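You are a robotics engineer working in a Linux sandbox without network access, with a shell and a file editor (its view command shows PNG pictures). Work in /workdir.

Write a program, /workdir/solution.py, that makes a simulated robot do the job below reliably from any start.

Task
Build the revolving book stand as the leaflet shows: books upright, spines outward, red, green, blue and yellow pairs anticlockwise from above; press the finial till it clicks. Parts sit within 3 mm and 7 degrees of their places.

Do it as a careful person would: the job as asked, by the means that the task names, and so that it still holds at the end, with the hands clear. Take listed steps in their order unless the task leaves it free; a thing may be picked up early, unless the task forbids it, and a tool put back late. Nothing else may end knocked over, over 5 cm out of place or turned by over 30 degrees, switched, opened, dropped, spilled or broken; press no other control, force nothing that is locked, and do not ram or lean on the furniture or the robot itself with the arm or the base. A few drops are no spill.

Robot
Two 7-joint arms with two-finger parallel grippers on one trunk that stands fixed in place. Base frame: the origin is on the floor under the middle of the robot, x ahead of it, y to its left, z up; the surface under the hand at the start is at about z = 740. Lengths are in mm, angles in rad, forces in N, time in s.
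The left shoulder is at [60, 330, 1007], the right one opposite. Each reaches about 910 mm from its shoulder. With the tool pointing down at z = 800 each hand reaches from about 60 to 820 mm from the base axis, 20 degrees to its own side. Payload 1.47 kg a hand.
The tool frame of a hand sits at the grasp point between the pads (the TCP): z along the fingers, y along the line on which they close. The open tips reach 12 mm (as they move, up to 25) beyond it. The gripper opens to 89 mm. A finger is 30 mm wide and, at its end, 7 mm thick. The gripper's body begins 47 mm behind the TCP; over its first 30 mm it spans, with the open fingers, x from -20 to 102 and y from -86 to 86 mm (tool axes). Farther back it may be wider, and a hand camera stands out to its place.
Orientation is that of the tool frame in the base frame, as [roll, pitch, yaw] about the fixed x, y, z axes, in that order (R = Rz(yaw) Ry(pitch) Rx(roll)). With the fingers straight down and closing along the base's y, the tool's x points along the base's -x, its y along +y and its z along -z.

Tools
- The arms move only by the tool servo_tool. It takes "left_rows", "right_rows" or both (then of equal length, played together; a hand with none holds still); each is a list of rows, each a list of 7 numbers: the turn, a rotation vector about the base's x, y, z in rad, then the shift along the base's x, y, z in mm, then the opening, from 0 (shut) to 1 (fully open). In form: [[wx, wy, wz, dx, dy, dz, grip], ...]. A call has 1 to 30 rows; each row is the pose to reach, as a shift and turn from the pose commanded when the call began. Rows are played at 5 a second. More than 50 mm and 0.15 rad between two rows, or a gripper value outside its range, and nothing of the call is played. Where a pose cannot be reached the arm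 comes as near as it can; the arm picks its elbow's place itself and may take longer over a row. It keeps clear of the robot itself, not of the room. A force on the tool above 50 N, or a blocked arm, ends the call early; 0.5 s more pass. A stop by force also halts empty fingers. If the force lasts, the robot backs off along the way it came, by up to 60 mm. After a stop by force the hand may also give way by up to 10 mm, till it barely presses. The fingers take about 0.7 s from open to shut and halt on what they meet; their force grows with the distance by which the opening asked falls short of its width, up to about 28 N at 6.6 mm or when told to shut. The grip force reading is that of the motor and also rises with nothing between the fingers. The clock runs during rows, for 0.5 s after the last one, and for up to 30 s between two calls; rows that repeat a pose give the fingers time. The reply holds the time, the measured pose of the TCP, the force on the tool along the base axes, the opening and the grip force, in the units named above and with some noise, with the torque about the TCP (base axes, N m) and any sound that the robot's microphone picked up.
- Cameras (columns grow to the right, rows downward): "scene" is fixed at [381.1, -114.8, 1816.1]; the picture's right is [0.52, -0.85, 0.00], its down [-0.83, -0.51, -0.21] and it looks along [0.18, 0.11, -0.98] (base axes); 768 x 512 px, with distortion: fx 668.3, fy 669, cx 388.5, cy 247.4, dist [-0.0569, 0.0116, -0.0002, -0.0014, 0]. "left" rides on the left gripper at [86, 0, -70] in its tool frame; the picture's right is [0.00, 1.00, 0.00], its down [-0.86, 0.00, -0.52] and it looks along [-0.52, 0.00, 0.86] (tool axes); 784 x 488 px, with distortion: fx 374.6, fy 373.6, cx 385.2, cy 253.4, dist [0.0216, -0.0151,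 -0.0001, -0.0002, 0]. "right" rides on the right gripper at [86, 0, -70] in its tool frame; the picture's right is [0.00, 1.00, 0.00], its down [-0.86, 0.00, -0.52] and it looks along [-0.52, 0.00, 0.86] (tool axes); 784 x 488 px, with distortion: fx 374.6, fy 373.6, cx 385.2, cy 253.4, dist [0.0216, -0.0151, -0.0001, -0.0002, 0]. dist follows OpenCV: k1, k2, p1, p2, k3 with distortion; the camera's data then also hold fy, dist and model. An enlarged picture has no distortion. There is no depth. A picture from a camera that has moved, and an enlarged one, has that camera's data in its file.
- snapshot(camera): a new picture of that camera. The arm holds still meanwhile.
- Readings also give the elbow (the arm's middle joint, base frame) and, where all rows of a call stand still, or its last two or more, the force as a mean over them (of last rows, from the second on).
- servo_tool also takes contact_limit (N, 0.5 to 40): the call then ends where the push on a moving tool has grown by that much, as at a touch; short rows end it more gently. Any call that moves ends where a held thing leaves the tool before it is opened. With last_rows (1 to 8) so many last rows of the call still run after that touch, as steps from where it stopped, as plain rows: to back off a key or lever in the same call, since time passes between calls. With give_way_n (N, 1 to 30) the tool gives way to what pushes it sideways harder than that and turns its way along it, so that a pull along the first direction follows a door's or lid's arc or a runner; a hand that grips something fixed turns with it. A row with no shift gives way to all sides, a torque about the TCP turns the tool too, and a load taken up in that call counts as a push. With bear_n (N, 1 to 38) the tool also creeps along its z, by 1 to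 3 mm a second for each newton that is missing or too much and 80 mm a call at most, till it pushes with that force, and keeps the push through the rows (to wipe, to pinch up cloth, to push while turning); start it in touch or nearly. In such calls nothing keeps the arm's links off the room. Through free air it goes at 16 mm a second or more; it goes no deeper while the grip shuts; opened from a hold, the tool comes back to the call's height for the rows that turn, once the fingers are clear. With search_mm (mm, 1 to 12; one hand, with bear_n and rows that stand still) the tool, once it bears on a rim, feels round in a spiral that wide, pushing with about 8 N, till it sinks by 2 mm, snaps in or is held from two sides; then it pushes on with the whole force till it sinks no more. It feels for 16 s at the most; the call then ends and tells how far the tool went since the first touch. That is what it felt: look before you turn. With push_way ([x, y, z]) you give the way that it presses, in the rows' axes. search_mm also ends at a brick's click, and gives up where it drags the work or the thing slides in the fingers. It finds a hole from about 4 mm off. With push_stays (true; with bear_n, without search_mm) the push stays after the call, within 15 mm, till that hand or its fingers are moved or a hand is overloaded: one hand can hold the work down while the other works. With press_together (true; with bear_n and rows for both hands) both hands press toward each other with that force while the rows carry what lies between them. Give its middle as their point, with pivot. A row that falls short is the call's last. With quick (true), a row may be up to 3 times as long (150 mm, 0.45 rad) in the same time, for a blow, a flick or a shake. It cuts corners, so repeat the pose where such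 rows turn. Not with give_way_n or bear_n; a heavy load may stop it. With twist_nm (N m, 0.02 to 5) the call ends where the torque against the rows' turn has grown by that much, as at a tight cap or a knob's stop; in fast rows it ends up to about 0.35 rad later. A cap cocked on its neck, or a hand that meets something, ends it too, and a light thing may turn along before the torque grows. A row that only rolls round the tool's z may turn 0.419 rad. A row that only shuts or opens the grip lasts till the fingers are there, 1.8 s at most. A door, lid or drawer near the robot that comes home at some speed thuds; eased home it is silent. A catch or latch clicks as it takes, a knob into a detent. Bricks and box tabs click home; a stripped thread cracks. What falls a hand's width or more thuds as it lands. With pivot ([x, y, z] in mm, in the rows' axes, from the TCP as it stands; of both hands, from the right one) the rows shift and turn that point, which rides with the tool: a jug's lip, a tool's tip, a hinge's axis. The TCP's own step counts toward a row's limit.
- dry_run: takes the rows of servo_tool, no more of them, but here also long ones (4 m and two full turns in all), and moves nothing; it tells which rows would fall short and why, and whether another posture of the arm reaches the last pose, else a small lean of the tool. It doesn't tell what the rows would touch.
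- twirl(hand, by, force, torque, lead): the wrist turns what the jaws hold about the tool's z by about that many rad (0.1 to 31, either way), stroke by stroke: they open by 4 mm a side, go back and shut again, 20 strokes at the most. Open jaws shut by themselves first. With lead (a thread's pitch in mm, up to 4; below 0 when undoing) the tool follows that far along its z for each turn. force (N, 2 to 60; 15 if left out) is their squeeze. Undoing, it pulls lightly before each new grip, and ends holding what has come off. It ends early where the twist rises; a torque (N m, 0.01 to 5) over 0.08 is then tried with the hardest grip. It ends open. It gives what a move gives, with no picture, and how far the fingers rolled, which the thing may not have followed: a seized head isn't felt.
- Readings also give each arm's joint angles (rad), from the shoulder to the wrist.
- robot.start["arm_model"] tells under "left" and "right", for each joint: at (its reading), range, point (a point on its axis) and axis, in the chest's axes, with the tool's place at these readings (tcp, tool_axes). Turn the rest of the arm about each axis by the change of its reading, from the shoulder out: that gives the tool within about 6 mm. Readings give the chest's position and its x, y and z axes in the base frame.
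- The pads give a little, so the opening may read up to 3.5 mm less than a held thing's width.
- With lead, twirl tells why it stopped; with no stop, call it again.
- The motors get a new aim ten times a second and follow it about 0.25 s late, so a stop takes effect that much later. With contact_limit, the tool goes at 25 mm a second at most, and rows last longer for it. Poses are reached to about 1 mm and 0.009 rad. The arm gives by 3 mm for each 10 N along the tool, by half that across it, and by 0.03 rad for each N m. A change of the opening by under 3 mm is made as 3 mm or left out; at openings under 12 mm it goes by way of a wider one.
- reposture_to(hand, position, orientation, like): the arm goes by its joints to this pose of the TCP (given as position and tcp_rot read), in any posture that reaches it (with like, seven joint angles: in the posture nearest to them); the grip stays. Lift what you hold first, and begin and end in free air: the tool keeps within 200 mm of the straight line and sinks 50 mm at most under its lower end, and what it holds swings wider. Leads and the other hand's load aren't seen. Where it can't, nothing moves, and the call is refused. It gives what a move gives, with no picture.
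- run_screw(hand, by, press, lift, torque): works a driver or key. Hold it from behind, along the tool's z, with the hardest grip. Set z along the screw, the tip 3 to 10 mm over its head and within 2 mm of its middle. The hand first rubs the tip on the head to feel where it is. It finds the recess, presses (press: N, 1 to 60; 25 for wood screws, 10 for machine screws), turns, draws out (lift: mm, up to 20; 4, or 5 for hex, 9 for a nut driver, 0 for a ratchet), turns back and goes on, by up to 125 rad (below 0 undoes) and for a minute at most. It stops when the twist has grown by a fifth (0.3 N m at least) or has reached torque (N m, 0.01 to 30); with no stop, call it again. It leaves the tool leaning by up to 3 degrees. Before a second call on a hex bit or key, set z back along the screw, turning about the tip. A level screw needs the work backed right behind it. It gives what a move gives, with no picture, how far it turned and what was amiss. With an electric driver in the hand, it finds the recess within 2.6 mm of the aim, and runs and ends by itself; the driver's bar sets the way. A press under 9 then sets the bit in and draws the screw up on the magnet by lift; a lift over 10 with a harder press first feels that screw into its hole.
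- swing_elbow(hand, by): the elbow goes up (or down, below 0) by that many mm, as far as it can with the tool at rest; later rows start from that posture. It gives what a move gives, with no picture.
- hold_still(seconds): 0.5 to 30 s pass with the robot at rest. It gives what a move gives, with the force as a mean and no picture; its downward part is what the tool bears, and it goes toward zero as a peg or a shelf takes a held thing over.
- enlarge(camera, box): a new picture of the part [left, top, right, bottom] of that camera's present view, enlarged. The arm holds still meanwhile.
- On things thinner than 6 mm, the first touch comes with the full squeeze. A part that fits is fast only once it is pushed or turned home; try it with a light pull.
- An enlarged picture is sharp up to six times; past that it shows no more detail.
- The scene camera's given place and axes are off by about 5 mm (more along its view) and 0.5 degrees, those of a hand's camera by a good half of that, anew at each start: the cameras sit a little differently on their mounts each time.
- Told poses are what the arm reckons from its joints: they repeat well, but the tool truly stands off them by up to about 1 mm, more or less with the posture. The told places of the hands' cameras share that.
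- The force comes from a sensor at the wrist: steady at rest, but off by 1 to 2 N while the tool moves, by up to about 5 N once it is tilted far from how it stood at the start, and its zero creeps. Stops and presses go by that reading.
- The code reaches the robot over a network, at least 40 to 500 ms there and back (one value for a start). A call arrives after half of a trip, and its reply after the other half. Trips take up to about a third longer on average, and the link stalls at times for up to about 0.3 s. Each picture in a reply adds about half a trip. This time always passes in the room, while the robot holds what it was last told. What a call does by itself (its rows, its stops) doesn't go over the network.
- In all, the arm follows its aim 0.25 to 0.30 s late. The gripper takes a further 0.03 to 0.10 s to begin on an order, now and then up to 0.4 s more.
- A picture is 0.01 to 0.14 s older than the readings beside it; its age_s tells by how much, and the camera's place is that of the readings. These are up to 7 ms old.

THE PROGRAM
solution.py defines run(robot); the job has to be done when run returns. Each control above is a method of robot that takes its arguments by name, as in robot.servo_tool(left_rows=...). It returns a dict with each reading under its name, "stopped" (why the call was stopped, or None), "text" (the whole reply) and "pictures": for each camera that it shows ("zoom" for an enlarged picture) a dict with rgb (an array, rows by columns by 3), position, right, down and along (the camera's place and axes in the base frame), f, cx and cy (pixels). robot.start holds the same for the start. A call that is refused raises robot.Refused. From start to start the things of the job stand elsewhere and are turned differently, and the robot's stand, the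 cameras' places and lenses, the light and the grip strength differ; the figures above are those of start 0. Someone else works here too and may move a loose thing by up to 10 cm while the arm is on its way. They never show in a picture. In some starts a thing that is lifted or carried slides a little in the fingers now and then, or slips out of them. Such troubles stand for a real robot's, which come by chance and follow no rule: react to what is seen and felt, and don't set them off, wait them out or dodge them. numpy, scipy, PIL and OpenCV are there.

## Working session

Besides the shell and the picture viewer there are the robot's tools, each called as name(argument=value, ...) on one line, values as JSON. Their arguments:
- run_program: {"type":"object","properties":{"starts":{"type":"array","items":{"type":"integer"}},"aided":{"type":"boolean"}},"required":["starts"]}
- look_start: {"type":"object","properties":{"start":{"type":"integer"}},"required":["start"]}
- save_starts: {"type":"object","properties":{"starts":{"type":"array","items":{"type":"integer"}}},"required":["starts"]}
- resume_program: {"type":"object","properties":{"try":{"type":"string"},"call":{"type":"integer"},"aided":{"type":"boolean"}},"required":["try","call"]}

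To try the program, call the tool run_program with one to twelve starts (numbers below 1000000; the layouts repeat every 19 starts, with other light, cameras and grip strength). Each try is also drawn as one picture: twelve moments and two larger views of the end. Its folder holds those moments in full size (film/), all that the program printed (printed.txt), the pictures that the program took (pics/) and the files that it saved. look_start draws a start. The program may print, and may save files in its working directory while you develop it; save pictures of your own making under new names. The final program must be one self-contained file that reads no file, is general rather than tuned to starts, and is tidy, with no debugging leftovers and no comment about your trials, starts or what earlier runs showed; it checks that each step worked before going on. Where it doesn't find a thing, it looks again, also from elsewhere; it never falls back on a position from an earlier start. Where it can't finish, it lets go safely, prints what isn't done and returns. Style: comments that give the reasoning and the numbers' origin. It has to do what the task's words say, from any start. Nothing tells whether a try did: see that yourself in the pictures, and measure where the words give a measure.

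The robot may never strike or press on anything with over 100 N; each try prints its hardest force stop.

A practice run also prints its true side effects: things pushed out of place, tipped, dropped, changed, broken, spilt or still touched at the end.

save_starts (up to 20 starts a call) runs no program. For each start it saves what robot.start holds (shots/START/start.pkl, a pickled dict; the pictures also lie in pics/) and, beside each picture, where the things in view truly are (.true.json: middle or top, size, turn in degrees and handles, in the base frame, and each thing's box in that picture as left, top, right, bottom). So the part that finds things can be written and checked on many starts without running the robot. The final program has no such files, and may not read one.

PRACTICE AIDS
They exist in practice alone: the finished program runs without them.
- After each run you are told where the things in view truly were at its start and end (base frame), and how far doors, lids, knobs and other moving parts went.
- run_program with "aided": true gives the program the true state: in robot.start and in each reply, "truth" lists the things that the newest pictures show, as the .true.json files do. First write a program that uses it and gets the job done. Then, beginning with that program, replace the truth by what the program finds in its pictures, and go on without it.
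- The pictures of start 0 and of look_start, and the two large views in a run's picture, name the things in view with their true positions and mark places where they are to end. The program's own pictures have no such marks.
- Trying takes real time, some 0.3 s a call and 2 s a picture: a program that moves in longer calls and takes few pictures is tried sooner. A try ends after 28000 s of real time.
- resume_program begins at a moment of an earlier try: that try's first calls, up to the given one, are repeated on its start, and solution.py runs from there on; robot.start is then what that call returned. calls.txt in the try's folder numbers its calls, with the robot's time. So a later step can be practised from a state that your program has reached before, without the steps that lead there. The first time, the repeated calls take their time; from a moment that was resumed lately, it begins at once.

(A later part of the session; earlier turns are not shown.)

```bash
cd /workdir && cat src/16_find.py && sed -n 1,75p src/14_view.py && cat dev/t_post129.py
```

```text
# ---------------------------------------------------------------------------------------------
# Finding things anywhere on the table. Colour masks are laid out as plans at the height of a
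# part's top; only what truly lies at that height coincides in pictures from several places.
# ---------------------------------------------------------------------------------------------

# Points, from a book's middle, on the three sides that show its pages.
PAGES = np.vstack([grid((-18, 0, 17), (-6, 6), (-35, 35)), grid((-25,), (-6, 6), (-28, 0, 28))])


class Plan:
    """A grid over all of the table that the arms reach; rows run along x."""

    CELL, LOW, SHAPE = 1.5, np.array([190.0, -760.0]), (506, 880)

    def __init__(self, views, screens=(), area=1):
        self.views, self.area = views, area
        self.clear = [view.clear_of(screens) for view in views]

    @classmethod
    def place(cls, cells):
        return cls.LOW + cls.CELL * np.asarray(cells)

    @classmethod
    def warp(cls, view, z):
        """The map from cells at a height to a view's pixels."""
        return view.K @ view.camera.R.T @ np.c_[[0, cls.CELL, 0], [cls.CELL, 0, 0], at_height(cls.LOW, z) - view.camera.p]

    def stack(self, colour, heights):
        """For each view: where the colour shows at all these heights, and where that is in sight."""
        least = np.array([np.min([cv2.warpPerspective(np.dstack([view.mask(colour), clear]), self.warp(view, z),
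                                                      self.SHAPE[::-1], flags=cv2.INTER_LINEAR | cv2.WARP_INVERSE_MAP)
                                  for z in heights], axis=0) for view, clear in zip(self.views, self.clear)])
        return least[..., 0] * least[..., 1], least[..., 1]

    def layer(self, colour, *heights):
        """The share of the views that show the colour; what only one view covers counts less."""
        shown, seen = self.stack(colour, heights)
        return shown.sum(0) / np.maximum(seen.sum(0), 1.7)

    def match(self, terms, radius, yaws=(0.0,)):
        """The best score and yaw in each cell. A term is a layer and a function of x and y in the
        part's frame that tells where the layer should be set and where it should not."""
        half = int(radius / self.CELL)
        x, y = np.mgrid[-half:half + 1, -half:half + 1] * self.CELL
        best, best_yaw = np.full(self.SHAPE, -9.0, np.float32), np.zeros(self.SHAPE)
        for yaw in yaws:
            score, (c, s) = 0, (np.cos(yaw), np.sin(yaw))
            for layer, pattern in terms:
                inside, outside = pattern(c * x + s * y, c * y - s * x)
                kernel = (inside / inside.sum() - outside / outside.sum()) / len(terms)
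                score = score + cv2.filter2D(layer, -1, kernel.astype(np.float32), borderType=cv2.BORDER_CONSTANT)
            best_yaw[score > best] = yaw
            best = np.maximum(best, score)
        return best, best_yaw

    def peaks(self, matches, least, apart, most):
        """The best scores with their poses; `matches` holds a match for each height of rest."""
        levels = list(matches)
        scores = np.array([matches[z][0] for z in levels]) * self.area
        rows, columns = np.indices(self.SHAPE)
        found = []
        while len(found) < most and scores.max() > least:
            level, i, j = np.unravel_index(scores.argmax(), scores.shape)
            place, yaw = at_height(self.place((i, j)), levels[level]), matches[levels[level]][1][i, j]
            found.append((float(scores.max()), upright(place, yaw)))
            scores[:, np.hypot(rows - i, columns - j) < apart / self.CELL] = -9
        return found


def disc(radius, gap, rim):
    return lambda x, y: (np.hypot(x, y) < radius, abs(np.hypot(x, y) - radius - gap - rim / 2) < rim / 2)


def oblong(half_x, half_y, gap, rim):
    def pattern(x, y):
        out = np.maximum(abs(x) - half_x, abs(y) - half_y)
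        return out < 0, (out > gap) & (out < gap + rim)
    return pattern


def corner_holes(x, y):
    return disc(4, 2, 3)(abs(x) - HOLE_AT, abs(y) - HOLE_AT)


def slots(x, y):
    four = [oblong(25, 2.5, 2, 4)(a - SLOT_AT[0], b - SLOT_AT[1]) for a, b in ((x, y), (y, -x), (-x, -y), (-y, x))]
    return np.any(four, axis=0)


def find_foot(plan):
    return plan.peaks({TABLE: plan.match([(plan.layer("wood", TABLE + 10), disc(68, 4, 9))], 84)}, 0.45, 80, 2)


def find_deck(plan, thickness, levels, marks):
    matches = {}
    for z in levels:
        dark = plan.layer("dark", z + thickness)
        terms = [(plan.layer("wood", z + thickness), oblong(74, 74, 3, 6))] + [(dark, mark) for mark in marks]
        matches[z] = plan.match(terms, 118, np.radians(np.arange(-45, 45, 2.5)))
    return plan.peaks(matches, 0.3, 100, 3)


def find_lower_deck(plan):
    return find_deck(plan, PLATE, [TRAY - 3, DECK_SEAT], [corner_holes, slots])


def find_top_deck(plan):
    return find_deck(plan, TOP_PLATE, [TRAY - 3, POST_TIPS], [corner_holes])


def find_ring(plan):
    return plan.peaks({z: plan.match([(plan.layer("brass", z + RING_HEIGHT), disc(17, 3, 4))], 26)
                       for z in (TABLE, TRAY, TABLE + FOOT_HEIGHT)}, 0.35, 25, 4)


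def find_finial(plan):
    return plan.peaks({z: plan.match([(plan.layer("brass", z + 11), disc(11, 9, 5))], 27)
                       for z in (TABLE, TRAY)}, 0.25, 25, 8)


def find_partitions(plan):
    layer = plan.layer("pale", *(TRAY + np.array([15, 40, 65, 87])))
    return plan.peaks({TRAY: plan.match([(layer, oblong(25, 2.3, 3, 6))], 38, np.radians(np.arange(0, 180, 4)))},
                      0.35, 30, 6)


def find_posts(plan):
    layer = plan.layer("wood", *(TRAY + np.array([16, 35, 55, 75, 90])))
    return plan.peaks({TRAY + 2: plan.match([(layer, disc(5, 5, 6))], 18)}, 0.4, 25, 6)


def find_books(plan):
    return plan.peaks({z: plan.match([(plan.layer("white", z + 69), oblong(22, 9.5, 1.5, 4))], 34,
                                     np.radians(np.arange(0, 180, 5))) for z in (TABLE, TRAY)}, 0.4, 24, 12)


def votes_map(view, colour, known, rivals, area):
    """1 where a picture shows a colour that no known thing accounts for, -1 where it does not, and
    0 where that tells nothing, as a known thing or one of the `rivals` colours may be in front."""
    on_table = cv2.warpPerspective(area, Plan.warp(view, TABLE), view.size)
    unclaimed = view.clear_of([thing for thing in known if {colour, "any"} & set(thing.colours)])
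    absent = 1 - np.max([view.mask(name) for name in {colour, *rivals}], axis=0)
    votes = view.mask(colour) * unclaimed * on_table - absent * view.clear_of(known)
    return np.pad(cv2.GaussianBlur(votes, (0, 0), 2)[1:-1, 1:-1], 1)


def patches(thing):
    """A thing's colours, each with points about its middle that show it, the ways these face, and
    how much it says to see that colour. Pages in shade are as grey as the tray."""
    shape = thing.shape
    if shape is not BOOK:
        points = 0.9 * (shape.cloud[Fit.DICE.permutation(len(shape.cloud))[:50]] - shape.middle)
        return [(shape.colour, points, 0 * points, 1)]
    bound = np.vstack([grid((-21, -7, 7, 21), (-12, 12), (-31, -10, 10, 31)), grid((25,), (-8, 8), (-31, 0, 31))])
    return [(colour, points, np.trunc(points / (25, 12, 35)), worth)
            for colour, points, worth in ((thing.cover, bound, 1), ("grey", PAGES, 0.4))]


def halo_of(shape):
    """Points about a shape's middle that lie 12 mm outside it."""
    return grid(*[(-1, 0, 1)] * 3)[::2] * (shape.size / 2 + 12)


def find_fallen(thing, views, known, rivals, area):
    """Poses of a thing that may lie anyhow: it has to fill, and stay inside, its colour's patch in
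    every view. Random poses are tried where the patches meet, and the best are bred on."""
    parts, dice = patches(thing), Fit.DICE
    maps = [[worth * votes_map(view, colour, known, rivals, area) for colour, _, _, worth in parts]
            for view in views]
    halo = halo_of(thing.shape)

    def votes(view, layer, points):
        u, v = np.clip(view.project(points.reshape(-1, 3)) + 0.5, 0, np.subtract(view.size, 1)).astype(int).T
        return layer[v, u].reshape(points.shape[:-1])

    def rate(middles, turns):
        total = count = spill = 0
        for view, layers in zip(views, maps):
            eyes = np.einsum("ni,nij->nj", view.camera.p - middles, turns)
            for layer, (_, points, normals, _) in zip(layers, parts):
                facing = eyes @ normals.T >= 40 * abs(normals).sum(1)
                total += (votes(view, layer, middles[:, None] + points @ turns.transpose(0, 2, 1)) * facing).sum(1)
                count += facing.sum(1)
            spill += np.maximum(votes(view, layers[0], middles[:, None] + halo @ turns.transpose(0, 2, 1)), 0).mean(1)
        sunk = np.maximum(TABLE - middles[:, 2] - (turns[:, 2] @ parts[0][1].T).min(1), 0)
        return total / count - 0.5 * spill / len(views) - 0.02 * sunk

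    cells = Plan.place(4 * np.argwhere(area[::4, ::4]))
    space = np.vstack([np.c_[cells, np.full(len(cells), TABLE + z)] for z in (4, 12, 22, 34, 47, 65, 90, 125)])
    cast = np.array([[votes(view, layer, space) for layer in layers] for view, layers in zip(views, maps)], float)
    promise = np.maximum(cast.max(1).sum(0) - 0.7, 0) ** 3 * (cast[:, 0].max(0) > 0.5)
    if not promise.any():
        return []
    count = 6000
    squarely = Rotation.create_group("O").as_matrix()[dice.integers(24, size=count)]
    turns = turn(dice.normal(size=(count, 3)) * dice.random((count, 1)) ** 2) @ turn(
        UP * dice.uniform(0, 2 * PI, (count, 1))) @ squarely
    middles = dice.choice(space, count, p=promise / promise.sum())
    scores, found = rate(middles, turns), []
    for _ in range(30):
        middle, R = middles[scores.argmax()], turns[scores.argmax()]
        # Later picks are steered toward other places.
        scores[scores.argmax()] = -9
        scores -= 0.02 * (np.linalg.norm(middles - middle, axis=1) < 40)
        for size in (1, 1, 0.7, 0.5, 0.35, 0.25, 0.15, 0.1):
            steps = np.vstack([np.zeros(6), dice.normal(size=(100, 6))]) * size
            brood = middle + 7 * steps[:, :3], turn(0.25 * steps[:, 3:]) @ R
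            rated = rate(*brood)
            middle, R = (trials[rated.argmax()] for trials in brood)
        found.append((rated.max(), Pose(middle - R @ thing.shape.middle, R)))
    kept = []
    for score, pose in sorted(found, key=lambda pair: -pair[0]):
        middle = pose(thing.shape.middle)
        if score > 0.1 and sum(norm(other(thing.shape.middle) - middle) < 100 for _, other in kept) < 10:
            # Colour leaves the lean open by some 20 degrees, and most things end flat on a face.
            flat = nudged(pose, np.r_[0, 0, 0, thing.at(pose).slant], thing.shape.middle)
            kept += [(0.4 + 0.5 * score, pose), (0.4 + 0.5 * score, flat)]
    return kept[:24]


def shown_on(thing, name, points, views, screens):
    """The mean of a mask over those of a thing's own points that are in sight; NaN if few are."""
    shown = np.concatenate([view.shows(name, thing.pose(points), [thing, *screens]) for view in views])
    return shown.mean() if len(shown) > 5 else np.nan


def cover_of(book, views, screens):
    """A cover's face takes on the tint of its neighbours, so its edges count as much."""
    faces = grid(np.linspace(-20, 20, 9), (-11.7, 11.7), (20, 35, 45, 55, 62))
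    edges = np.vstack([grid(np.linspace(-20, 20, 9), (-11.2, 11.2), (0, 70)),
                       grid((-25.1,), (-11.2, 11.2), np.linspace(5, 65, 9))])
    share, cover = max((np.nansum([shown_on(book, name, points, views, screens) for points in (faces, edges)])
                        + 0.35 * (name == book.cover), name) for name in PAIRS)
    return cover if share > 0.3 else None


def cloth_evidence(book, views, screens):
    """The blue cloth has a book's colour and edges enough, but that colour also shows all round it
    and where the pages would be. On a book it shows at under a fifth and a half of those points."""
    return sum(np.fmax(shown_on(book, book.cover, points + BOOK.middle, views, screens) - usual, 0)
               for points, usual in ((halo_of(BOOK), 0.2), (PAGES * (1, 0.2, 1), 0.5)))


def spine_evidence(book, views, screens):
    """Above zero if the +x end is the spine: that end is bound in the covers' colour, while the
    other shows the pages. Both are sampled equally far from the pages' middle at x = -1.1.
    A book that lies flat shows its ends too slantwise to tell."""
    end = np.vstack([grid((23.6, 24.4, 25.2), np.linspace(-6, 6, 7), (69.7 if book.pose.R[2, 2] > 0 else 0.3,)),
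                     grid((26.3,), np.linspace(-6, 6, 5), (5, 31, 39, 65))])
    spine, fore = (shown_on(book, book.cover, end * (side, 1, 1) - (1.1, 0, 0), views, screens) for side in (1, -1))
    return (np.nan_to_num(spine, nan=0.4) - np.nan_to_num(fore, nan=0.4)) * (1 - abs(book.pose.R[2, 1]))


def label_is_low(book, views, screens):
    """The label is 0.8 to 1.3 lighter than the spine, on the scale of the "paper" map."""
    low, middle, high = (shown_on(book, "paper", grid((25.2,), np.linspace(-6, 6, 5), z + np.linspace(-4, 4, 4)),
                                  views, screens) for z in (18, 35, 52))
    return low > middle + 0.35 and low > high + 0.35


def lying_finial(middle, yaw):
    """The finial on its side; `middle` is on the surface."""
    return upright(middle, yaw) @ Pose([-14, 0, 12.4], turn([0, PI / 2 + FINIAL_DROOP, 0]))


def leaflet_foot(x, y):
    out = np.maximum(-x, abs(y) - 211)
    return (out < 0) & (x < 50), (out > 3) & (out < 20) & (x < 50)


class Table:
    """What stays put: the top's extent, and the leaflet's board and the two trays, each of which
    leaves an oblong gap of its own size in the felt."""

    def __init__(self, views):
        plan = Plan(views)
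        felt = plan.stack("felt", [TABLE])[0].max(0)
        self.felt = np.uint8(cv2.medianBlur(felt, 5) > 0.5)
        wide = cv2.erode(np.uint8(plan.layer("felt", TABLE) > 0.5), np.ones((15, 15), np.uint8))
        hull = cv2.convexHull(cv2.findNonZero(cv2.dilate(wide, np.ones((21, 21), np.uint8))))
        self.area = cv2.fillConvexPoly(np.zeros(Plan.SHAPE, np.float32), hull, 1)
        self.fixtures, gaps, rated = [], self.area * (1 - felt), []
        for shape in (LEAFLET, *TRAYS):
            pattern, lean = (leaflet_foot, LEAFLET_LEAN) if shape is LEAFLET else (oblong(*shape.size[:2] / 2, 3, 16), 0)
            match = plan.match([(gaps, pattern)], 242, np.radians(np.arange(-21, 22, 1.5)))
            rated += [(score, Thing(shape, pose @ Pose(R=turn([0, lean, 0]))))
                      for score, pose in plan.peaks({TABLE: match}, 0.65, 200, 3)]
        # Each also fits the others' gaps fairly well, so the best fit has the first claim.
        for _, thing in sorted(rated, key=lambda pair: -pair[0]):
            if all(other.shape is not thing.shape and norm((other.middle - thing.middle)[:2]) > 200
                   for other in self.fixtures):
                self.fixtures.append(thing)
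        self.boards = [fixture for fixture in self.fixtures if fixture.shape is LEAFLET]
        self.racked = [Thing(shape, fixture.pose @ seat) for fixture in self.fixtures
                       for shape, seat in RACKED.get(fixture.shape, [])]

    def spots(self, foot=None):
        """Places 6 mm apart, and how far each is from anything but bare felt. Wherever the foot has
        stood there is felt under it."""
        places = Plan.place(np.dstack(np.indices(Plan.SHAPE)))
        if foot:
            self.felt |= np.linalg.norm(places - foot.pose.p[:2], axis=2) < 75
        bare = cv2.distanceTransform(np.pad(self.felt[1:-1, 1:-1], 1), cv2.DIST_L2, 5)[::4, ::4].ravel() * Plan.CELL
        return np.c_[places[::4, ::4].reshape(-1, 2), np.full(len(bare), TABLE)], bare
# ---------------------------------------------------------------------------------------------
# Pictures, and fitting a shape's edges to them.
# ---------------------------------------------------------------------------------------------

# Ranges of hue (degrees) and saturation, and the least brightness, sampled from the kit. Pale wood
# loses its colour in glare; only its brightness then tells it from the grey tray.
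COLOURS = {
    "wood": [(14, 33, 0.33, 1, 25)], "pale": [(31, 64, 0.25, 0.6, 80), (31, 64, 0.1, 0.6, 200)],
    "brass": [(33, 60, 0.55, 1, 30)], "white": [(-40, 320, 0, 0.24, 175)],
    "grey": [(-40, 320, 0, 0.12, 40), (0, 75, 0, 0.24, 40)], "felt": [(75, 195, 0.05, 0.42, 12)],
    "red": [(-30, 13, 0.36, 1, 35)], "green": [(85, 170, 0.38, 1, 25)], "blue": [(200, 255, 0.3, 1, 25)],
    "yellow": [(38, 66, 0.42, 1, 60)]}
PAIRS = ("red", "green", "blue", "yellow")
FELT_TINT = np.array([0.833, 1.0, 0.85])


def camera_pose(picture):
    u, _, v = np.linalg.svd(np.array([picture[axis] for axis in ("right", "down", "along")], float).T)
    return Pose(picture["position"], u @ v)


class View:
    """One picture of a hand camera, freed of lens distortion."""

    def __init__(self, picture, hand):
        self.hand, self.tool = hand, hand.pose
        self.fingers = finger_boxes(hand.opening)
        self.load = [hand.thing.at(hand.thing.pose)] if hand.thing else []
        # The camera's data count from a pixel's corner, OpenCV from its middle.
        self.K = np.array([[picture["f"], 0, picture["cx"] - 0.5],
                           [0, picture.get("fy", picture["f"]), picture["cy"] - 0.5], [0, 0, 1]])
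        self.rgb = np.ascontiguousarray(picture["rgb"], np.uint8)
        self.size = self.rgb.shape[1::-1]
        if picture.get("dist") is not None:
            maps = cv2.initUndistortRectifyMap(self.K, np.array(picture["dist"], float), None, self.K,
                                               self.size, cv2.CV_32FC1)
            self.rgb = cv2.remap(self.rgb, *maps, cv2.INTER_CUBIC, borderMode=cv2.BORDER_REPLICATE)
        self.smooth = cv2.GaussianBlur(self.rgb.astype(np.float32), (0, 0), 0.9)
        self.told = camera_pose(picture)
        self.masks = {}

    @property
    def camera(self):
        return self.told @ self.hand.mount

    def project(self, points):
        q = self.camera.inverse()(np.atleast_2d(points)) @ self.K.T
        return q[:, :2] / np.maximum(q[:, 2:], 1.0)

    def sees(self, points, screens=()):
        """Which points lie in the picture, hidden neither by the fingers nor by other things."""
        pixels = self.project(points)
        seen = (pixels > 3).all(1) & (pixels < np.subtract(self.size, 4)).all(1)
        for pose, boxes in [(self.tool, self.fingers)] + [(t.pose, t.shape.boxes) for t in screens]:
            back = pose.inverse()
            seen &= ~behind_boxes(back(points), back(self.camera.p), boxes)
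        return seen

    def clear_of(self, screens):
        """Where the picture shows neither the fingers nor these things."""
        mask, camera = np.ones(self.size[::-1], np.uint8), self.camera
        for pose, boxes in [(self.tool, self.fingers)] + [(t.pose, t.shape.boxes) for t in screens]:
            for low, high in boxes:
                points = pose(box_points((np.add(low, -3), np.add(high, 3)), 60))
                points = points[camera.inverse()(points)[:, 2] > 20]
                if len(points):
                    cv2.fillConvexPoly(mask, cv2.convexHull(self.project(points).astype(np.int32)), 0)
        return mask.astype(np.float32)

    def felt_balance(self):
        """Channel gains that give the table's felt its usual tint, undoing the colour cast."""
        r, g, b = self.smooth.transpose(2, 0, 1)
        felt = np.median(self.smooth[(g > 1.06 * r) & (g > b) & (g < 1.7 * r)], axis=0)
        return np.clip(np.nan_to_num(FELT_TINT * felt[1] / felt, nan=1.0), 0.8, 1.25)

from off import *
D=Dump('038_start129'); J=load_ck(sorted(glob.glob('/workdir/runs/038_start129/ck_3[78]*.pkl'))[-1])
J.loose=[t for t in J.loose if t.shape is not POST]; J.working=J.right; J.hints=[]; J.doubted=[]
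sets=sorted({tuple(f['views']) for f in D.fits if f['shape']=='post' and len(f['views'])==4 and f['views'][0]>=90 and D.views[f['views'][0]]['side']=='right'})
true=Thing(POST,upright([459,-271,754.7],np.radians(16))@Pose(R=turn([0,PI/2,0]))@Pose(-POST.middle))
```

```bash
cd /workdir && cat dev/ed.py && sed -n 75,130p src/14_view.py && cat src/25_grasp.py && grep -n "colour" src/12_shapes.py && cat dev/off.py
```

```text
def sub(f,a,b):
    f='/workdir/src/'+[x for x in __import__('os').listdir('/workdir/src') if x.startswith(str(f))][0]
    s=open(f).read(); assert s.count(a)==1,(f,a,s.count(a)); open(f,'w').write(s.replace(a,b))
def between(f,a,b,new):
    """replaces from a up to (not including) b; b=None: to the end"""
    f='/workdir/src/'+[x for x in __import__('os').listdir('/workdir/src') if x.startswith(str(f))][0]
    s=open(f).read(); assert s.count(a)==1,(f,a,s.count(a)); i=s.index(a); j=s.index(b,i+1) if b else len(s)
    open(f,'w').write(s[:i]+new+s[j:])

    def mask(self, name):
        if name not in self.masks:
            self.masks[name] = self.segment(name)
        return self.masks[name]

    def segment(self, name):
        """Where the picture shows a colour; "dark" is a hole or slot in wood. "paper" is no mask
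        but the log of the weakest channel, in which paper outshines any cover in the same light."""
        if name == "paper":
            return np.log(self.smooth.min(2) + 10)
        if name == "dark":
            red = self.smooth[..., 0]
            around = cv2.morphologyEx(red, cv2.MORPH_CLOSE, np.ones((25, 25), np.uint8))
            return (red < 0.5 * around).astype(np.float32)
        balanced = (self.smooth * self.hand.balance).astype(np.float32)
        hue, saturation, value = cv2.split(cv2.cvtColor(balanced, cv2.COLOR_RGB2HSV))
        hue = (hue + 40) % 360 - 40
        if name == "felt":
            # Paper can take on the felt's tint, but is far lighter.
            value[self.smooth.min(2) > 160] = 0
        return np.float32(np.any([(hue >= h0) & (hue <= h1) & (saturation >= s0) & (saturation <= s1)
                                  & (value >= darkest) for h0, h1, s0, s1, darkest in COLOURS[name]], axis=0))

    def shows(self, name, points, screens=()):
        """The colour mask at those points that are in sight."""
        u, v = np.round(self.project(points)[self.sees(points, screens)]).astype(int).T
        return self.mask(name)[v, u]

    def edges_across(self, pixels, normals, reach):
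        """Offsets and strengths (0 to 1) of the six clearest edges along each normal."""
        steps = np.arange(-reach - 1, reach + 1.01, 0.5)
        along = np.c_[normals[:, 1], -normals[:, 0]]
        lanes = []
        for aside in (-1.5, 0, 1.5):
            at = ((pixels + aside * along)[:, None] + steps[:, None] * normals[:, None]).astype(np.float32)
            lanes.append(cv2.remap(self.smooth, at[..., 0], at[..., 1], cv2.INTER_CUBIC,
                                   borderMode=cv2.BORDER_REPLICATE))
        mean = sum(lanes) / 3
        slope = np.linalg.norm(mean[:, 2:] - mean[:, :-2], axis=2)
        askew = np.linalg.norm(lanes[2] - lanes[0], axis=2)[:, 2:-2] / 3
        before, here, after = slope[:, :-2], slope[:, 1:-1], slope[:, 2:]
        # Grain alone gives slopes of about 2 grey levels a pixel; edges that run askew count less.
        clear = np.maximum(here - 1.5 * askew - 1.5, 0) * (here >= before) * (here > after)
        offsets = steps[2:-2] + 0.25 * (before - after) / np.minimum(before - 2 * here + after, -1e-3)
        best = np.argsort(-clear, axis=1)[:, :6]
        clear = np.take_along_axis(clear, best, 1)
        return np.take_along_axis(offsets, best, 1) * (clear > 0), clear / (clear + 4)


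class Edges:
    """A shape's outline laid over one picture, with the picture's edges near each sample."""

    def __init__(self, shape, pose, view, spread=0, about=(0, 0, 0), screens=()):
        samples = shape.outline(pose.inverse()(view.camera.p))
        screens = [*screens, *(load for load in view.load if load.shape.name != shape.name)]
# ---------------------------------------------------------------------------------------------
# Ways to take hold of things.
# ---------------------------------------------------------------------------------------------

# For a standing part: its width where it is gripped, the opening on the way there, and how high
# above its underside the fingertips end.
GRIPS = {FOOT: (8, 30, 105), RING: (36, 46, 1.2), LOWER_DECK: (31, 48, 70), PARTITION: (5, 17, 63),
         POST: (13, 28, 70), BOOK: (24, 33, 52), TOP_DECK: (36, 50, 9.5), FINIAL: (22, 31, 2)}
# The ribbed fingers do not fit between book and partition. So a book is held toward its spine,
# set down too far out (its middle still 6 mm inside the deck's edge) and then pushed in.
BOOK_GRIP, BOOK_OUT = 19.5, 24.0


class Grasp(Pose):
    """A pose of the tool round a thing. `cost` marks a second choice, and `set_tilt` is the tilt
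    of the hand at which the thing can be set down again. The last `by_touch` mm of the way down
    are too tight to be planned. A grasp that is `askew` may hold the thing at more than its width."""

    def __init__(self, tool, width, opening, cost=0.0, set_tilt=0.0, by_touch=0.0, askew=False):
        super().__init__(tool.p, tool.R)
        self.width, self.opening, self.cost = width, opening, cost
        self.set_tilt, self.by_touch, self.askew = set_tilt, by_touch, askew
        self.way = unit(UP - self.R[:, 1] * self.R[2, 1])    # out of the grasp, in the plane of the pads


def top_grasp(thing, heading, along=0.0, higher=0.0):
    """Fingers down along a standing thing; `heading` and `along` count from its own x."""
    width, opening, tips = GRIPS[thing.shape]
    return Grasp(thing.pose @ tool_pose([along, 0, tips + higher + tip_reach(width)], heading),
                 width, opening, cost=higher)


def plain_grasps(thing):
    ways = 24 if isinstance(thing.shape, Turned) else 4 if thing.shape in (LOWER_DECK, TOP_DECK) else 2
    return [top_grasp(thing, 2 * PI * k / ways) for k in range(ways) if thing.stands]


def book_grasps(book):
    return [top_grasp(book, heading, BOOK_GRIP, higher) for heading in (0, PI) for higher in (0, 8) if book.stands]


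def post_grasps(post):
    """A post cannot be stood on the table, so one that has fallen goes into its hole with the hand tilted."""
    if post.pose.R[2, 2] > 0.99:
        return plain_grasps(post)
    grasps, tip = any_grasps(post, [(UP, 0), (-UP, 0)]), post.pose(UP * POST.size[2])
    # Of one that has keeled over in its hole, along a book and onto a partition, only the tip is
    # free. The fingers end 1.5 mm above the books, and their edges at that tip.
    level = DECK_SEAT + PLATE + BOOK.size[2] + 1.5
    if tip[2] > level + 2:
        heading = np.arctan2(*post.pose.R[1::-1, 2])
        place = at_height(tip - 15 * turn_z(heading)[:, 0], level + tip_reach(18))
        grasps += [Grasp(tool_pose(place, heading + half), 10.5, 24, cost=20, by_touch=14) for half in (0, PI)]
    return grasps


def finial_grasps(finial):
    """A lying finial is taken by its base with the bulb toward the camera, so that swinging the
    camera up stands it upright. Starting 0.26 rad backward keeps the palm off the top deck, and
    the fingers' edges end only 5.5 mm under the finial."""
    if abs(finial.pose.R[2, 2] + FINIAL_DROOP) > 0.15:
        return plain_grasps(finial)
    level = finial.pose @ Pose([0, 0, 7], turn([0, -PI / 2 - FINIAL_DROOP, 0]))
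    return [Grasp(level @ tool_pose([0, 0, 0], 0.0, -0.26) @ Pose([3, 0, -20.5]), *GRIPS[FINIAL][:2])]


def work_grasps(thing):
    """The grasps by which a part can be built in."""
    return {BOOK: book_grasps, POST: post_grasps, FINIAL: finial_grasps}.get(thing.shape, plain_grasps)(thing)


def ways_to_rest(thing):
    """Directions of a thing that may point up when it is put down, each with a cost."""
    if isinstance(thing.shape, Turned):
        lying = -np.eye(3)[0]
        return [(up, 0) for up in {RING: (UP, -UP), FINIAL: (UP, lying), POST: (lying,)}[thing.shape]]
    sideways = [(side * axis, 14) for axis in np.eye(3)[:2] for side in (1, -1)]
    return sideways + [(UP, 0), (-UP, 0 if thing.shape in SAME_UPSIDE_DOWN else 20)]


def pinch_face(shape, axis):
    """Points 1.5 mm apart, midway between the pads, where a pinch along one of its axes holds a part."""
    face = shape.middle + grid(*[[0] if k == axis else np.linspace(-size, size, int(size / 0.75) + 1)
                                 for k, size in enumerate(shape.size / 2)])
    if isinstance(shape, Turned):
        radius = np.interp(face[:, 2], *shape.profile.T)
        face = face[(np.hypot(face[:, 0], face[:, 1]) < 2.5) & (radius > radius.max() - 0.6)]
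    return face


def any_grasps(thing, rests=None):
    """Ways to pinch a thing however it lies, such that it can be put down in one of `rests`.
    Near the table the hand can tilt from 0.87 rad camera down to 1.2 rad camera up, so a pinch at one
    tilt and a release at another give the thing a quarter turn."""
    shape, grasps = thing.shape, plain_grasps(thing)
    if shape in BROAD:
        return grasps
    floor, cloud = thing.bottom + 1.2, thing.cloud
    pinches = list(enumerate(thing.pose.R.T))
    if isinstance(shape, Turned) and thing.stands:
        pinches = [(1, thing.pose.R @ turn_z(k * PI / 6)[:, 1]) for k in range(6)]
    for (axis, closing), side, tilt in itertools.product(pinches, (1, -1), (0, -0.45, 0.4, 0.75, 1.05)):
        closing, width = side * closing, shape.size[axis]
        if width > 75 or abs(closing[2]) > 0.72:
            continue
        down = unit(closing * closing[2] - UP)
        across = np.cross(closing, down)
        R = np.c_[across, closing, down] @ turn([0, tilt, 0])
        ups = [(cost, thing.pose.R @ up) for up, cost in rests or ways_to_rest(thing)]
        ways = [(cost, np.arctan2(up @ R[:, 0], -up @ R[:, 2]), up) for cost, up in ups if abs(up @ closing) < 0.01]
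        ways = [(cost + 2 * abs(then - 0.15), then, up) for cost, then, up in ways if -0.87 < then < 1.2]
        if not ways:
            continue
        cost, set_tilt, up = min(ways, key=lambda way: way[0])
        face = thing.pose(pinch_face(shape, axis))
        pads = box_corners(((-15, -width / 2 - 11, -38), (15, width / 2 + 11, 0))) @ R.T
        for along, depth in itertools.product((0, -6, 6, -12, 12, -20, 20), (7, 19, 31)):
            # The fingertips' lowest corner goes `depth` under the face's top, but not into the floor.
            tips = face.mean(0) + along * across + 15 * np.clip(2 * tilt, -1, 1) * R[:, 0]
            tips = tips + down * ((face @ down).min() + depth - ((tips + pads) @ down).max())
            tips = tips + down / down[2] * max(floor - (tips + pads)[:, 2].min(), 0)
            x, _, z = ((face - tips) @ R).T
            held = face[(abs(x) < 15) & (z < 0) & (z > -38)]
            if len(held) >= 8 and ((tips + pads) @ up).min() > (cloud @ up).min() + 0.8:
                shaky = 25 / np.sqrt(len(held)) + 0.1 * norm(held.mean(0) - thing.middle) + 2 * abs(tilt)
                grasps.append(Grasp(Pose(tips - tip_reach(width) * R[:, 2], R), width, width + 9, cost + shaky, set_tilt))
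    return grasps


def askew_grasps(thing, spindle):
    """Close by the stand the wide gripper fits only side on, however a round part lies there. Such a
    pinch turns the part or holds it askew, so it serves only to get it out into the open."""
    if thing.shape not in (POST, FINIAL) or thing.top > thing.bottom + 35 or norm(thing.middle - spindle) > 190:
        return []
    grasps, width, cloud = [], GRIPS[thing.shape][0], thing.cloud
    for along, heading, tilt, ahead in itertools.product((0, -32, 32) if thing.shape is POST else (-8, 7),
                                                         np.arange(24) * PI / 12, (-0.4, 0, 1.05), (0, -9, 9, 15)):
        place = thing.middle + along * thing.pose.R[:, 2] + ahead * turn_z(heading)[:, 0]
        tips = tool_pose(at_height(place, thing.bottom + 1.2 + 15 * abs(np.sin(tilt))), heading, tilt)
        x, y, z = tips.inverse()(cloud).T
        between = abs(y[(abs(x) < 17) & (z < 2)])
        if len(between) > 8 and between.max() < 35:
            opening = 2 * between.max() + 9
            grasps.append(Grasp(tips @ Pose([0, 0, -tip_reach(width)]), width, opening,
                                0.2 * opening + 2 * abs(tilt) + 0.7 * abs(ahead), tilt, askew=True))
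    return grasps
64:    """A part's colour, its visible edges, boxes that block the view, and points that fill its bulk."""
66:    def __init__(self, name, colour, edges, boxes, bulk=None):
67:        self.name, self.colour, self.boxes = name, colour, boxes
83:    def __init__(self, name, colour, profile, rims, boxes, spacing):
84:        super().__init__(name, colour, [circle((0, 0, z), r, count) for z, r, count in rims], boxes)
208:    def colours(self):
209:        return [self.shape.colour, self.cover] if self.cover else [self.shape.colour]
import sys,pickle,glob,time; sys.path.insert(0,'/workdir/dev')
from sol import *; from mont import mont
np.set_printoptions(precision=2,suppress=True,linewidth=170)
CAM=Pose([86,0,-70],np.array([[0,1,0],[-np.cos(.5431),0,-np.sin(.5431)],[-np.sin(.5431),0,np.cos(.5431)]]).T)
class FH:
    def __init__(s): s.mount=Pose(); s.balance=np.ones(3); s.opening=0; s.pose=Pose(); s.thing=None
def mkview(pic,h=None,opening=0):
    h=h or FH(); h.opening=opening; v=View(pic,h); v.tool=v.told@CAM.inverse(); return v
def overlay(v,items,k=1,crop=None):
    img=cv2.resize(v.rgb,None,fx=k,fy=k,interpolation=cv2.INTER_CUBIC); U=[]
    for shape,pose in items:
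        X=pose(shape.outline(pose.inverse()(v.camera.p))[:,:3]); X=X[v.sees(X)]
        for u in v.project(X):
            U.append(u); cv2.circle(img,tuple(np.round(((u+.5)*k-.5)*16).astype(int).tolist()),12,(255,0,255),-1,cv2.LINE_AA,4)
    if crop and U:
        c=((np.min(U,0)+np.max(U,0))/2*k).astype(int); x,y=np.clip(c-crop//2,0,np.array(img.shape[1::-1])-crop); img=img[y:y+crop,x:x+crop]
    return img
def score(samples,pose,views,sig=0.2):
    """mean edge strength near samples (callable eye->samples)"""
    tot=[]
    for v in views:
        class S: outline=staticmethod(samples)
        e=Edges(S,pose,v,np.zeros(6),np.zeros(3),())
        w=np.hypot(.6,sig*v.K[0,0]/norm(pose.p-v.camera.p))
        if len(e.points): tot.append((e.strengths/(1+(e.offsets/w)**2)).max(1))
    return np.concatenate(tot).mean()
import sol
SH={s.name:s for s in vars(sol).values() if isinstance(s,Shape)}
class Dump:
    def __init__(s,run):
        s.dir=glob.glob('/workdir/runs/'+(run if 'start' in run else run+'_*'))[0]
        d=pickle.load(open(s.dir+'/dump.pkl','rb')); s.views,s.fits=d['views'],d['fits']; s.h={}; s.d=d
        for k in d['mount']: s.h[k]=FH(); s.h[k].mount=Pose(*d['mount'][k]); s.h[k].balance=d['balance'][k]; s.h[k].side=k
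    def view(s,i):
        e=s.views[i]; h=s.h[e['side']]; h.pose=Pose(*e['tool']); h.opening=e['opening']; h.thing=e.get('load') and Thing(SH[e['load'][0]],Pose(*e['load'][1:]))
        return View(dict(e['pic'],rgb=cv2.imdecode(e['jpg'],1)),h)
    def args(s,k):
        f=s.fits[k]
        return dict(shape=SH[f['shape']],guess=Pose(*f['guess']),views=[s.view(i) for i in f['views']],spread=f['spread'],about=f['about'],screens=[Thing(SH[n],Pose(p,R)) for n,p,R in f['screens']])
def crop(v,shape,pose,size):
    X=pose(shape.outline(pose.inverse()(v.camera.p))[:,:3]); X=X[v.sees(X)]; U=v.project(X)
    if not len(U): return cv2.resize(v.rgb,(size,size))
    c=(U.min(0)+U.max(0))/2; k=size/((U.max(0)-U.min(0)).max()*1.15+10)
    img=cv2.warpAffine(v.rgb,np.array([[k,0,size/2-k*c[0]],[0,k,size/2-k*c[1]]]),(size,size),flags=cv2.INTER_CUBIC)
    for u in (U-c)*k+size/2: cv2.circle(img,tuple(np.round(u*16).astype(int).tolist()),12,(255,0,255),-1,cv2.LINE_AA,4)
    return img
def load_ck(path):
    import types,io
    m=types.ModuleType('_ck'); sys.modules['_ck']=m
    for c in (Job,Hand,View,Pose,Thing,Grasp,Table): setattr(m,c.__name__,c)
    def vset(s,d):
        s.__dict__.update(d); s.rgb=cv2.imdecode(d['rgb'],1); s.smooth=cv2.GaussianBlur(s.rgb.astype(np.float32),(0,0),0.9); s.masks={}
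    View.__setstate__=vset
    S={s.name:s for s in (FOOT,RING,LOWER_DECK,TOP_DECK,PARTITION,POST,FINIAL,BOOK,LEAFLET,*TRAYS)}
    class U(pickle.Unpickler):
        def persistent_load(s,i): return None if i=='robot' else S[i]
    return U(open(path,'rb')).load()[0]
```

```bash
cd /workdir && cat src/10_base.py && sed -n 55,250p src/12_shapes.py
```

```text
"""Builds the revolving book stand in the leaflet's order."""
import itertools
from collections import Counter
from contextlib import suppress
from functools import partial

import cv2
import numpy as np
from scipy import ndimage
from scipy.spatial import cKDTree
from scipy.spatial.transform import Rotation

PI = np.pi
UP = np.array([0.0, 0.0, 1.0])
TABLE = 740.0
TRAY = 748.0
FULL_OPENING = 89.0
SHOULDER = {"left": np.array([60.0, 330.0, 1007.0]), "right": np.array([60.0, -330.0, 1007.0])}
CAMERA_TILT = 0.543


class Trouble(Exception):
    """A step did not work out."""


class OutOfReach(Trouble):
    """An arm stopped short in free air."""


def turn(vector):
    return Rotation.from_rotvec(np.array(vector, float)).as_matrix()


def turn_z(angle):
    c, s = np.cos(angle), np.sin(angle)
    return np.array([[c, -s, 0.0], [s, c, 0.0], [0.0, 0.0, 1.0]])


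def turn_vector(matrix):
    return Rotation.from_matrix(matrix).as_rotvec()


def wrap(angle, period=2 * PI):
    return (angle + period / 2) % period - period / 2


def norm(vector):
    return float(np.linalg.norm(vector))


def unit(vector):
    return vector / norm(vector)


def grid(*axes):
    return np.stack(np.meshgrid(*axes, indexing="ij"), axis=-1).reshape(-1, len(axes)).astype(float)


def at_height(point, z):
    return np.array([point[0], point[1], z], float)


def distances(points, others):
    """How far each point is from the nearest of the others, seen from above."""
    return cKDTree(others[:, :2]).query(points[:, :2])[0]


class Pose:
    """A place p and axes R; `a @ b` chains two poses, `a(points)` carries points along."""

    def __init__(self, p=(0, 0, 0), R=np.eye(3)):
        self.p, self.R = np.array(p, float), np.array(R, float)

    def __call__(self, points):
        return np.asarray(points, float) @ self.R.T + self.p

    def __matmul__(self, other):
        return Pose(self(other.p), self.R @ other.R)

    def inverse(self):
        return Pose(-self.p @ self.R, self.R.T)

    def shifted(self, by):
        return Pose(self.p + by, self.R)

    def toward(self, other, share):
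        return Pose(self.p + share * (other.p - self.p), turn(share * turn_vector(other.R @ self.R.T)) @ self.R)

    def angle_to(self, other):
        return norm(turn_vector(self.R @ other.R.T))

    @property
    def yaw(self):
        """Taken from the y axis, which stays level when a hand tilts about its closing line."""
        return float(np.arctan2(-self.R[0, 1], self.R[1, 1]))


def upright(point, yaw=0.0):
    return Pose(point, turn_z(yaw))


def nudged(pose, step, about=(0, 0, 0)):
    """The pose after a shift and a turn (six numbers) in its own axes, about a point of its own."""
    R = turn(step[3:])
    return pose @ Pose(np.add(step[:3], about) - R @ about, R)


def tool_pose(point, heading, tilt=0.0):
    """Fingers down with the camera on the side `heading`; `tilt` swings the tips to that side."""
    return Pose(point, turn_z(heading) @ np.diag([1.0, -1.0, -1.0]) @ turn([0, tilt, 0]))


def heading_of(tool):
    return wrap(tool.yaw + PI)


def tip_reach(opening):
    """How far the tips stand beyond the TCP: they swing on 55 mm links, from 25 mm at an
    opening of 18 mm to 12 mm when fully open."""
    return np.sqrt(55.0 ** 2 - ((opening - 18.0) / 2) ** 2) - 30.0


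def gaps_to(points, pose, boxes):
    """How far each point is from boxes at a pose."""
    q = pose.inverse()(points)
    return np.min([np.linalg.norm(np.maximum(np.maximum(low - q, q - high), 0), axis=1) for low, high in boxes], axis=0)


class Shape:
    """A part's colour, its visible edges, boxes that block the view, and points that fill its bulk."""

    def __init__(self, name, colour, edges, boxes, bulk=None):
        self.name, self.colour, self.boxes = name, colour, boxes
        self.edges = np.vstack([np.zeros((0, 6)), *edges])
        self.cloud = np.vstack([box_points(box, 7) for box in bulk or boxes])
        self.middle = UP * self.cloud[:, 2].max() / 2

    @property
    def size(self):
        return np.ptp(self.cloud, axis=0)

    def outline(self, eye):
        return self.edges[~behind_boxes(self.edges[:, :3], eye, self.boxes)]


class Turned(Shape):
    """A turned part, from its profile of (z, radius); its outline depends on the viewpoint."""

    def __init__(self, name, colour, profile, rims, boxes, spacing):
        super().__init__(name, colour, [circle((0, 0, z), r, count) for z, r, count in rims], boxes)
        self.profile = np.array(profile, float)
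        self.flank = np.vstack([line((r0, 0, z0), (r1, 0, z1), max(1, int((z1 - z0) / spacing)))
                                for (z0, r0), (z1, r1) in zip(profile, profile[1:]) if z1 - z0 > 1])
        self.cloud = np.vstack([circle((0, 0, z), r, 4 * int(r / 4 + 2))[:, :3]
                                for a, b in zip(self.profile, self.profile[1:])
                                for z, r in np.linspace(a, b, int(norm(b - a) / 7) + 2)])

    def outline(self, eye):
        r, _, z, dr, _, dz = self.flank.T
        grazing = (r + dr / dz * (eye[2] - z)) / (np.hypot(eye[0], eye[1]) + 1e-9)
        samples = [self.edges]
        for side in (1, -1):
            a = np.arctan2(eye[1], eye[0]) + side * np.arccos(np.clip(grazing, -1, 1))
            c, s = np.cos(a), np.sin(a)
            samples.append(np.c_[r * c, r * s, z, dr * c, dr * s, dz][abs(grazing) < 1])
        samples = np.vstack(samples)
        way = eye - samples[:, :3]
        way /= np.linalg.norm(way, axis=1, keepdims=True)
        ray = samples[:, None, :3] + np.geomspace(0.7, 150, 40)[:, None] * way[:, None]
        bulk = np.interp(ray[..., 2], *self.profile.T, left=0, right=0)
        return samples[~(np.hypot(ray[..., 0], ray[..., 1]) < bulk - 0.1).any(1)]


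FOOT = Turned("foot", "wood", [(0, 70), (7.5, 70), (18, 55.5), (18.01, 4), (151, 4), (156, 2)],
              [(7.5, 70, 80), (156, 2, 16)],
              [((-x, -y, 0), (x, y, 13)) for x, y in ((69, 17), (61, 37), (50, 50), (37, 61), (17, 69))]
              + [((-4, -4, 13), (4, 4, 156))], 4)
RING = Turned("bearing ring", "brass", [(0, 18), (8, 18)], [(0, 18, 40), (8, 18, 60), (8, 4.4, 30)],
              [((-16, -16, 0), (16, 16, 8))], 3)
LOWER_DECK = Shape("lower deck", "wood", [
    fourfold(line((75, -75, 15), (75, 75, 15), 24), line((75, -75, 0), (75, 75, 0), 8),
             circle((HOLE_AT, HOLE_AT, 15), 4.25, 16),
             line((18, -10.75, 15), (70, -10.75, 15), 10), line((18, -16.25, 15), (70, -16.25, 15), 10),
             line((15.5, -15.5, 95), (15.5, 15.5, 95), 8)),
    circle((0, 0, 95), 4.55, 24)],
    [((-75, -75, 0), (75, 75, 15)), ((-15.5, -15.5, 15), (15.5, 15.5, 95))])
TOP_DECK = Shape("top deck", "wood", [
    fourfold(line((75, -75, 8), (75, 75, 8), 24), line((75, -75, 0), (75, 75, 0), 8),
             circle((HOLE_AT, HOLE_AT, 8), 4.75, 20)),
    circle((0, 0, 22), 18, 30), circle((0, 0, 22), 4.4, 24)],
    [((-75, -75, 0), (75, 75, 8)), ((-13, -13, 8), (13, 13, 22))])
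PARTITION_BOX = ((-25.85, -2.5, 0.1), (25.85, 2.5, 88.9))
PARTITION = Shape("partition", "pale", [box_edges(PARTITION_BOX, 5)], [PARTITION_BOX])
POST = Turned("post", "wood",
              [(0, 2), (4, 3.9), (8, 3.9), (8.01, 6.7), (17, 6.7), (19, 4.8), (22, 6.3), (26, 4.6), (42, 6.2),
               (54, 6.2), (70, 4.7), (75, 6.3), (79, 4.8), (81, 6.7), (89, 6.7), (89.01, 3.9), (94, 3.9),
               (98.2, 2.2)],
              [(8.01, 6.7, 30), (89, 6.7, 36), (98.2, 2.2, 16)], [((-6.5, -6.5, 0), (6.5, 6.5, 98))], 2.5)
FINIAL = Turned("finial", "brass", [(0, 11), (13, 11), (15.5, 5.8), (21, 9.7), (24, 9.9), (31, 4)],
                [(0, 11, 40), (0, 4.2, 20), (13, 11, 40), (31, 4, 12)], [((-10, -10, 0), (10, 10, 31))], 1.2)
FINIAL_DROOP = 0.11    # on its side it tips by this angle onto its bulb
# A book's spine faces its +x and bears a label near the top. The pages lie a little inside the covers.
BOOK = Shape("book", "white", [
    *[line((-25, y, z), (23, y, z), 8) for y in (-12.05, 12.05) for z in (0.3, 70.1)],
    *[line((-23, y, 69.2), (21, y, 69.2), 14) for y in (-9.85, 9.85)],
    *[line((x, -9.5, z), (x, 9.5, z), 10) for x, z in ((-23.5, 1.5), (-23.5, 68.5), (21.3, 69.2), (24.7, 0.5))],
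    *[line((x, side * y, 0), (x, side * y, 70), 8)
      for x, y in ((-24.2, 9.7), (-24.9, 11.9), (22.8, 12.1)) for side in (-1, 1)],
    line((24.2, -11, 69.3), (24.2, 11, 69.3), 5),
    *[line((25, -8.6, z), (25, 8.6, z), 8) for z in (44.3, 60.3)],
    *[line((25, y, 44.3), (25, y, 60.3), 5) for y in (-8.6, 8.6)]],
    [((-23.2, -11.6, 1.4), (24.4, 11.6, 68.3))], bulk=[((-25, -12, 0), (25, 12, 70))])
BOOK_REVERSED = upright([-2.2, 0, 0], PI)    # turned end for end about the middle of its pages
SAME_UPSIDE_DOWN = (RING, PARTITION, POST)
BROAD = (FOOT, LOWER_DECK, TOP_DECK)    # too broad to tip over, or to be turned over
WEIGHTS = {FOOT: 11.5, LOWER_DECK: 3.0, TOP_DECK: 1.7}    # N, by the wrist's sensor; the rest weigh under 1


def tray(name, x, y, racks):
    """The rim stands only 3 mm above the tray's floor, so it counts as barring fingers from outside only."""
    rim = [((-x, a, 0), (x, a + 5, 7)) for a in (-y, y - 5)] + [((a, -y, 0), (a + 5, y, 7)) for a in (-x, x - 5)]
    return Shape(name, "pale", [], rim + racks)


RACK_SLOTS = (-130, -88, -46, -4)
TRAYS = [tray("left tray", 170, 145, [((x - 8, -110, 8), (x + 8, -70, 23)) for x in RACK_SLOTS]),
         tray("right tray", 135, 125, [((-110, -105, 8), (-80, 105, 18))])]
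# What the trays' racks are made to hold.
RACKED = {TRAYS[0]: [(PARTITION, upright([x, -90, 8], PI / 2)) for x in RACK_SLOTS],
          TRAYS[1]: [(POST, upright([-95, y, 10])) for y in (-84, -28, 28, 84)]}
LEAFLET = Shape("leaflet", "any", [], [((0, -210, 0), (2, 210, 330))])
LEAFLET_LEAN = 0.555


def finger_boxes(opening):
    """The fingers' bulk in the tool frame, as one hand's camera shows the other hand."""
    gap, tip = opening / 2, tip_reach(opening)
    finger = [((-15, gap, tip - 42), (15, gap + 6.5, tip)),                  # the thin end
              ((-8.5, gap, tip - 18), (8.5, gap + 15, tip - 7.5)),           # the rib on its back
              ((-15, gap, tip - 52), (15, gap + 15, tip - 18)),
              ((-15, gap, tip - 55), (15, gap + 20, tip - 41)),              # the linkage
              ((-15, gap + 3, tip - 75), (15, gap + 36, tip - 52)),
              ((-15, gap + 20, tip - 85), (15, min(gap + 60, 86), tip - 62))]
    return finger + [((low[0], -high[1], low[2]), (high[0], -low[1], high[2])) for low, high in finger]


PADS = np.array([0.0, 0.0, 18.0])    # the middle of a grip
# Palm, wrist, camera and the camera's bracket.
BODY_BOXES = [((-28, -60, -85), (28, 60, -47)), ((-53, -55, -300), (42, 55, -83)),
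              ((74, -16, -100), (110, 16, -58)), ((30, -10, -130), (90, 10, -80))]


def clearance(points, tool, opening):
    """The gap between the hand at a pose and the nearest of these points."""
    return gaps_to(points, tool, finger_boxes(opening) + BODY_BOXES).min()


def lowest(pose, boxes):
    return pose(np.vstack([box_corners(box) for box in boxes]))[:, 2].min()


class Thing:
    """A part and where it was last seen or put."""

    def __init__(self, shape, pose, cover=None):
        self.shape, self.pose, self.cover = shape, pose, cover
        self.home = None    # where it was last taken from
        self.seat = None    # its pose on the lower deck, once it is there

    def at(self, pose):
        return Thing(self.shape, pose, self.cover)

    @property
    def colours(self):
        return [self.shape.colour, self.cover] if self.cover else [self.shape.colour]

    @property
    def cloud(self):
        return self.pose(self.shape.cloud)

    @property
    def middle(self):
        return self.pose(self.shape.middle)

    @property
    def bottom(self):
        return self.cloud[:, 2].min()

    @property
    def top(self):
        return self.cloud[:, 2].max()

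    @property
    def stands(self):
        return self.pose.R[2, 2] > 0.85

    @property
    def slant(self):
        """The turn, in its own axes, that would lay it flat on its lowest face."""
        up = self.pose.R[2]
        return np.cross(np.sign(up) * (abs(up) == abs(up).max()), up)

    def turn_by(self, vector):
        self.pose = nudged(self.pose, np.r_[0, 0, 0, vector], self.shape.middle)

    def simplify(self):
        """Of poses that look alike, takes the one with z upward and, for a turned part, y level."""
        if self.shape in SAME_UPSIDE_DOWN and self.pose.R[2, 2] < -0.1:
            self.turn_by([0, PI, 0])
        if isinstance(self.shape, Turned) and not self.stands:
            self.turn_by([0, 0, np.arctan2(-self.pose.R[2, 1], -self.pose.R[2, 0])])

    def __str__(self):
        return f"{self.cover} {self.shape.name}" if self.cover else self.shape.name
```

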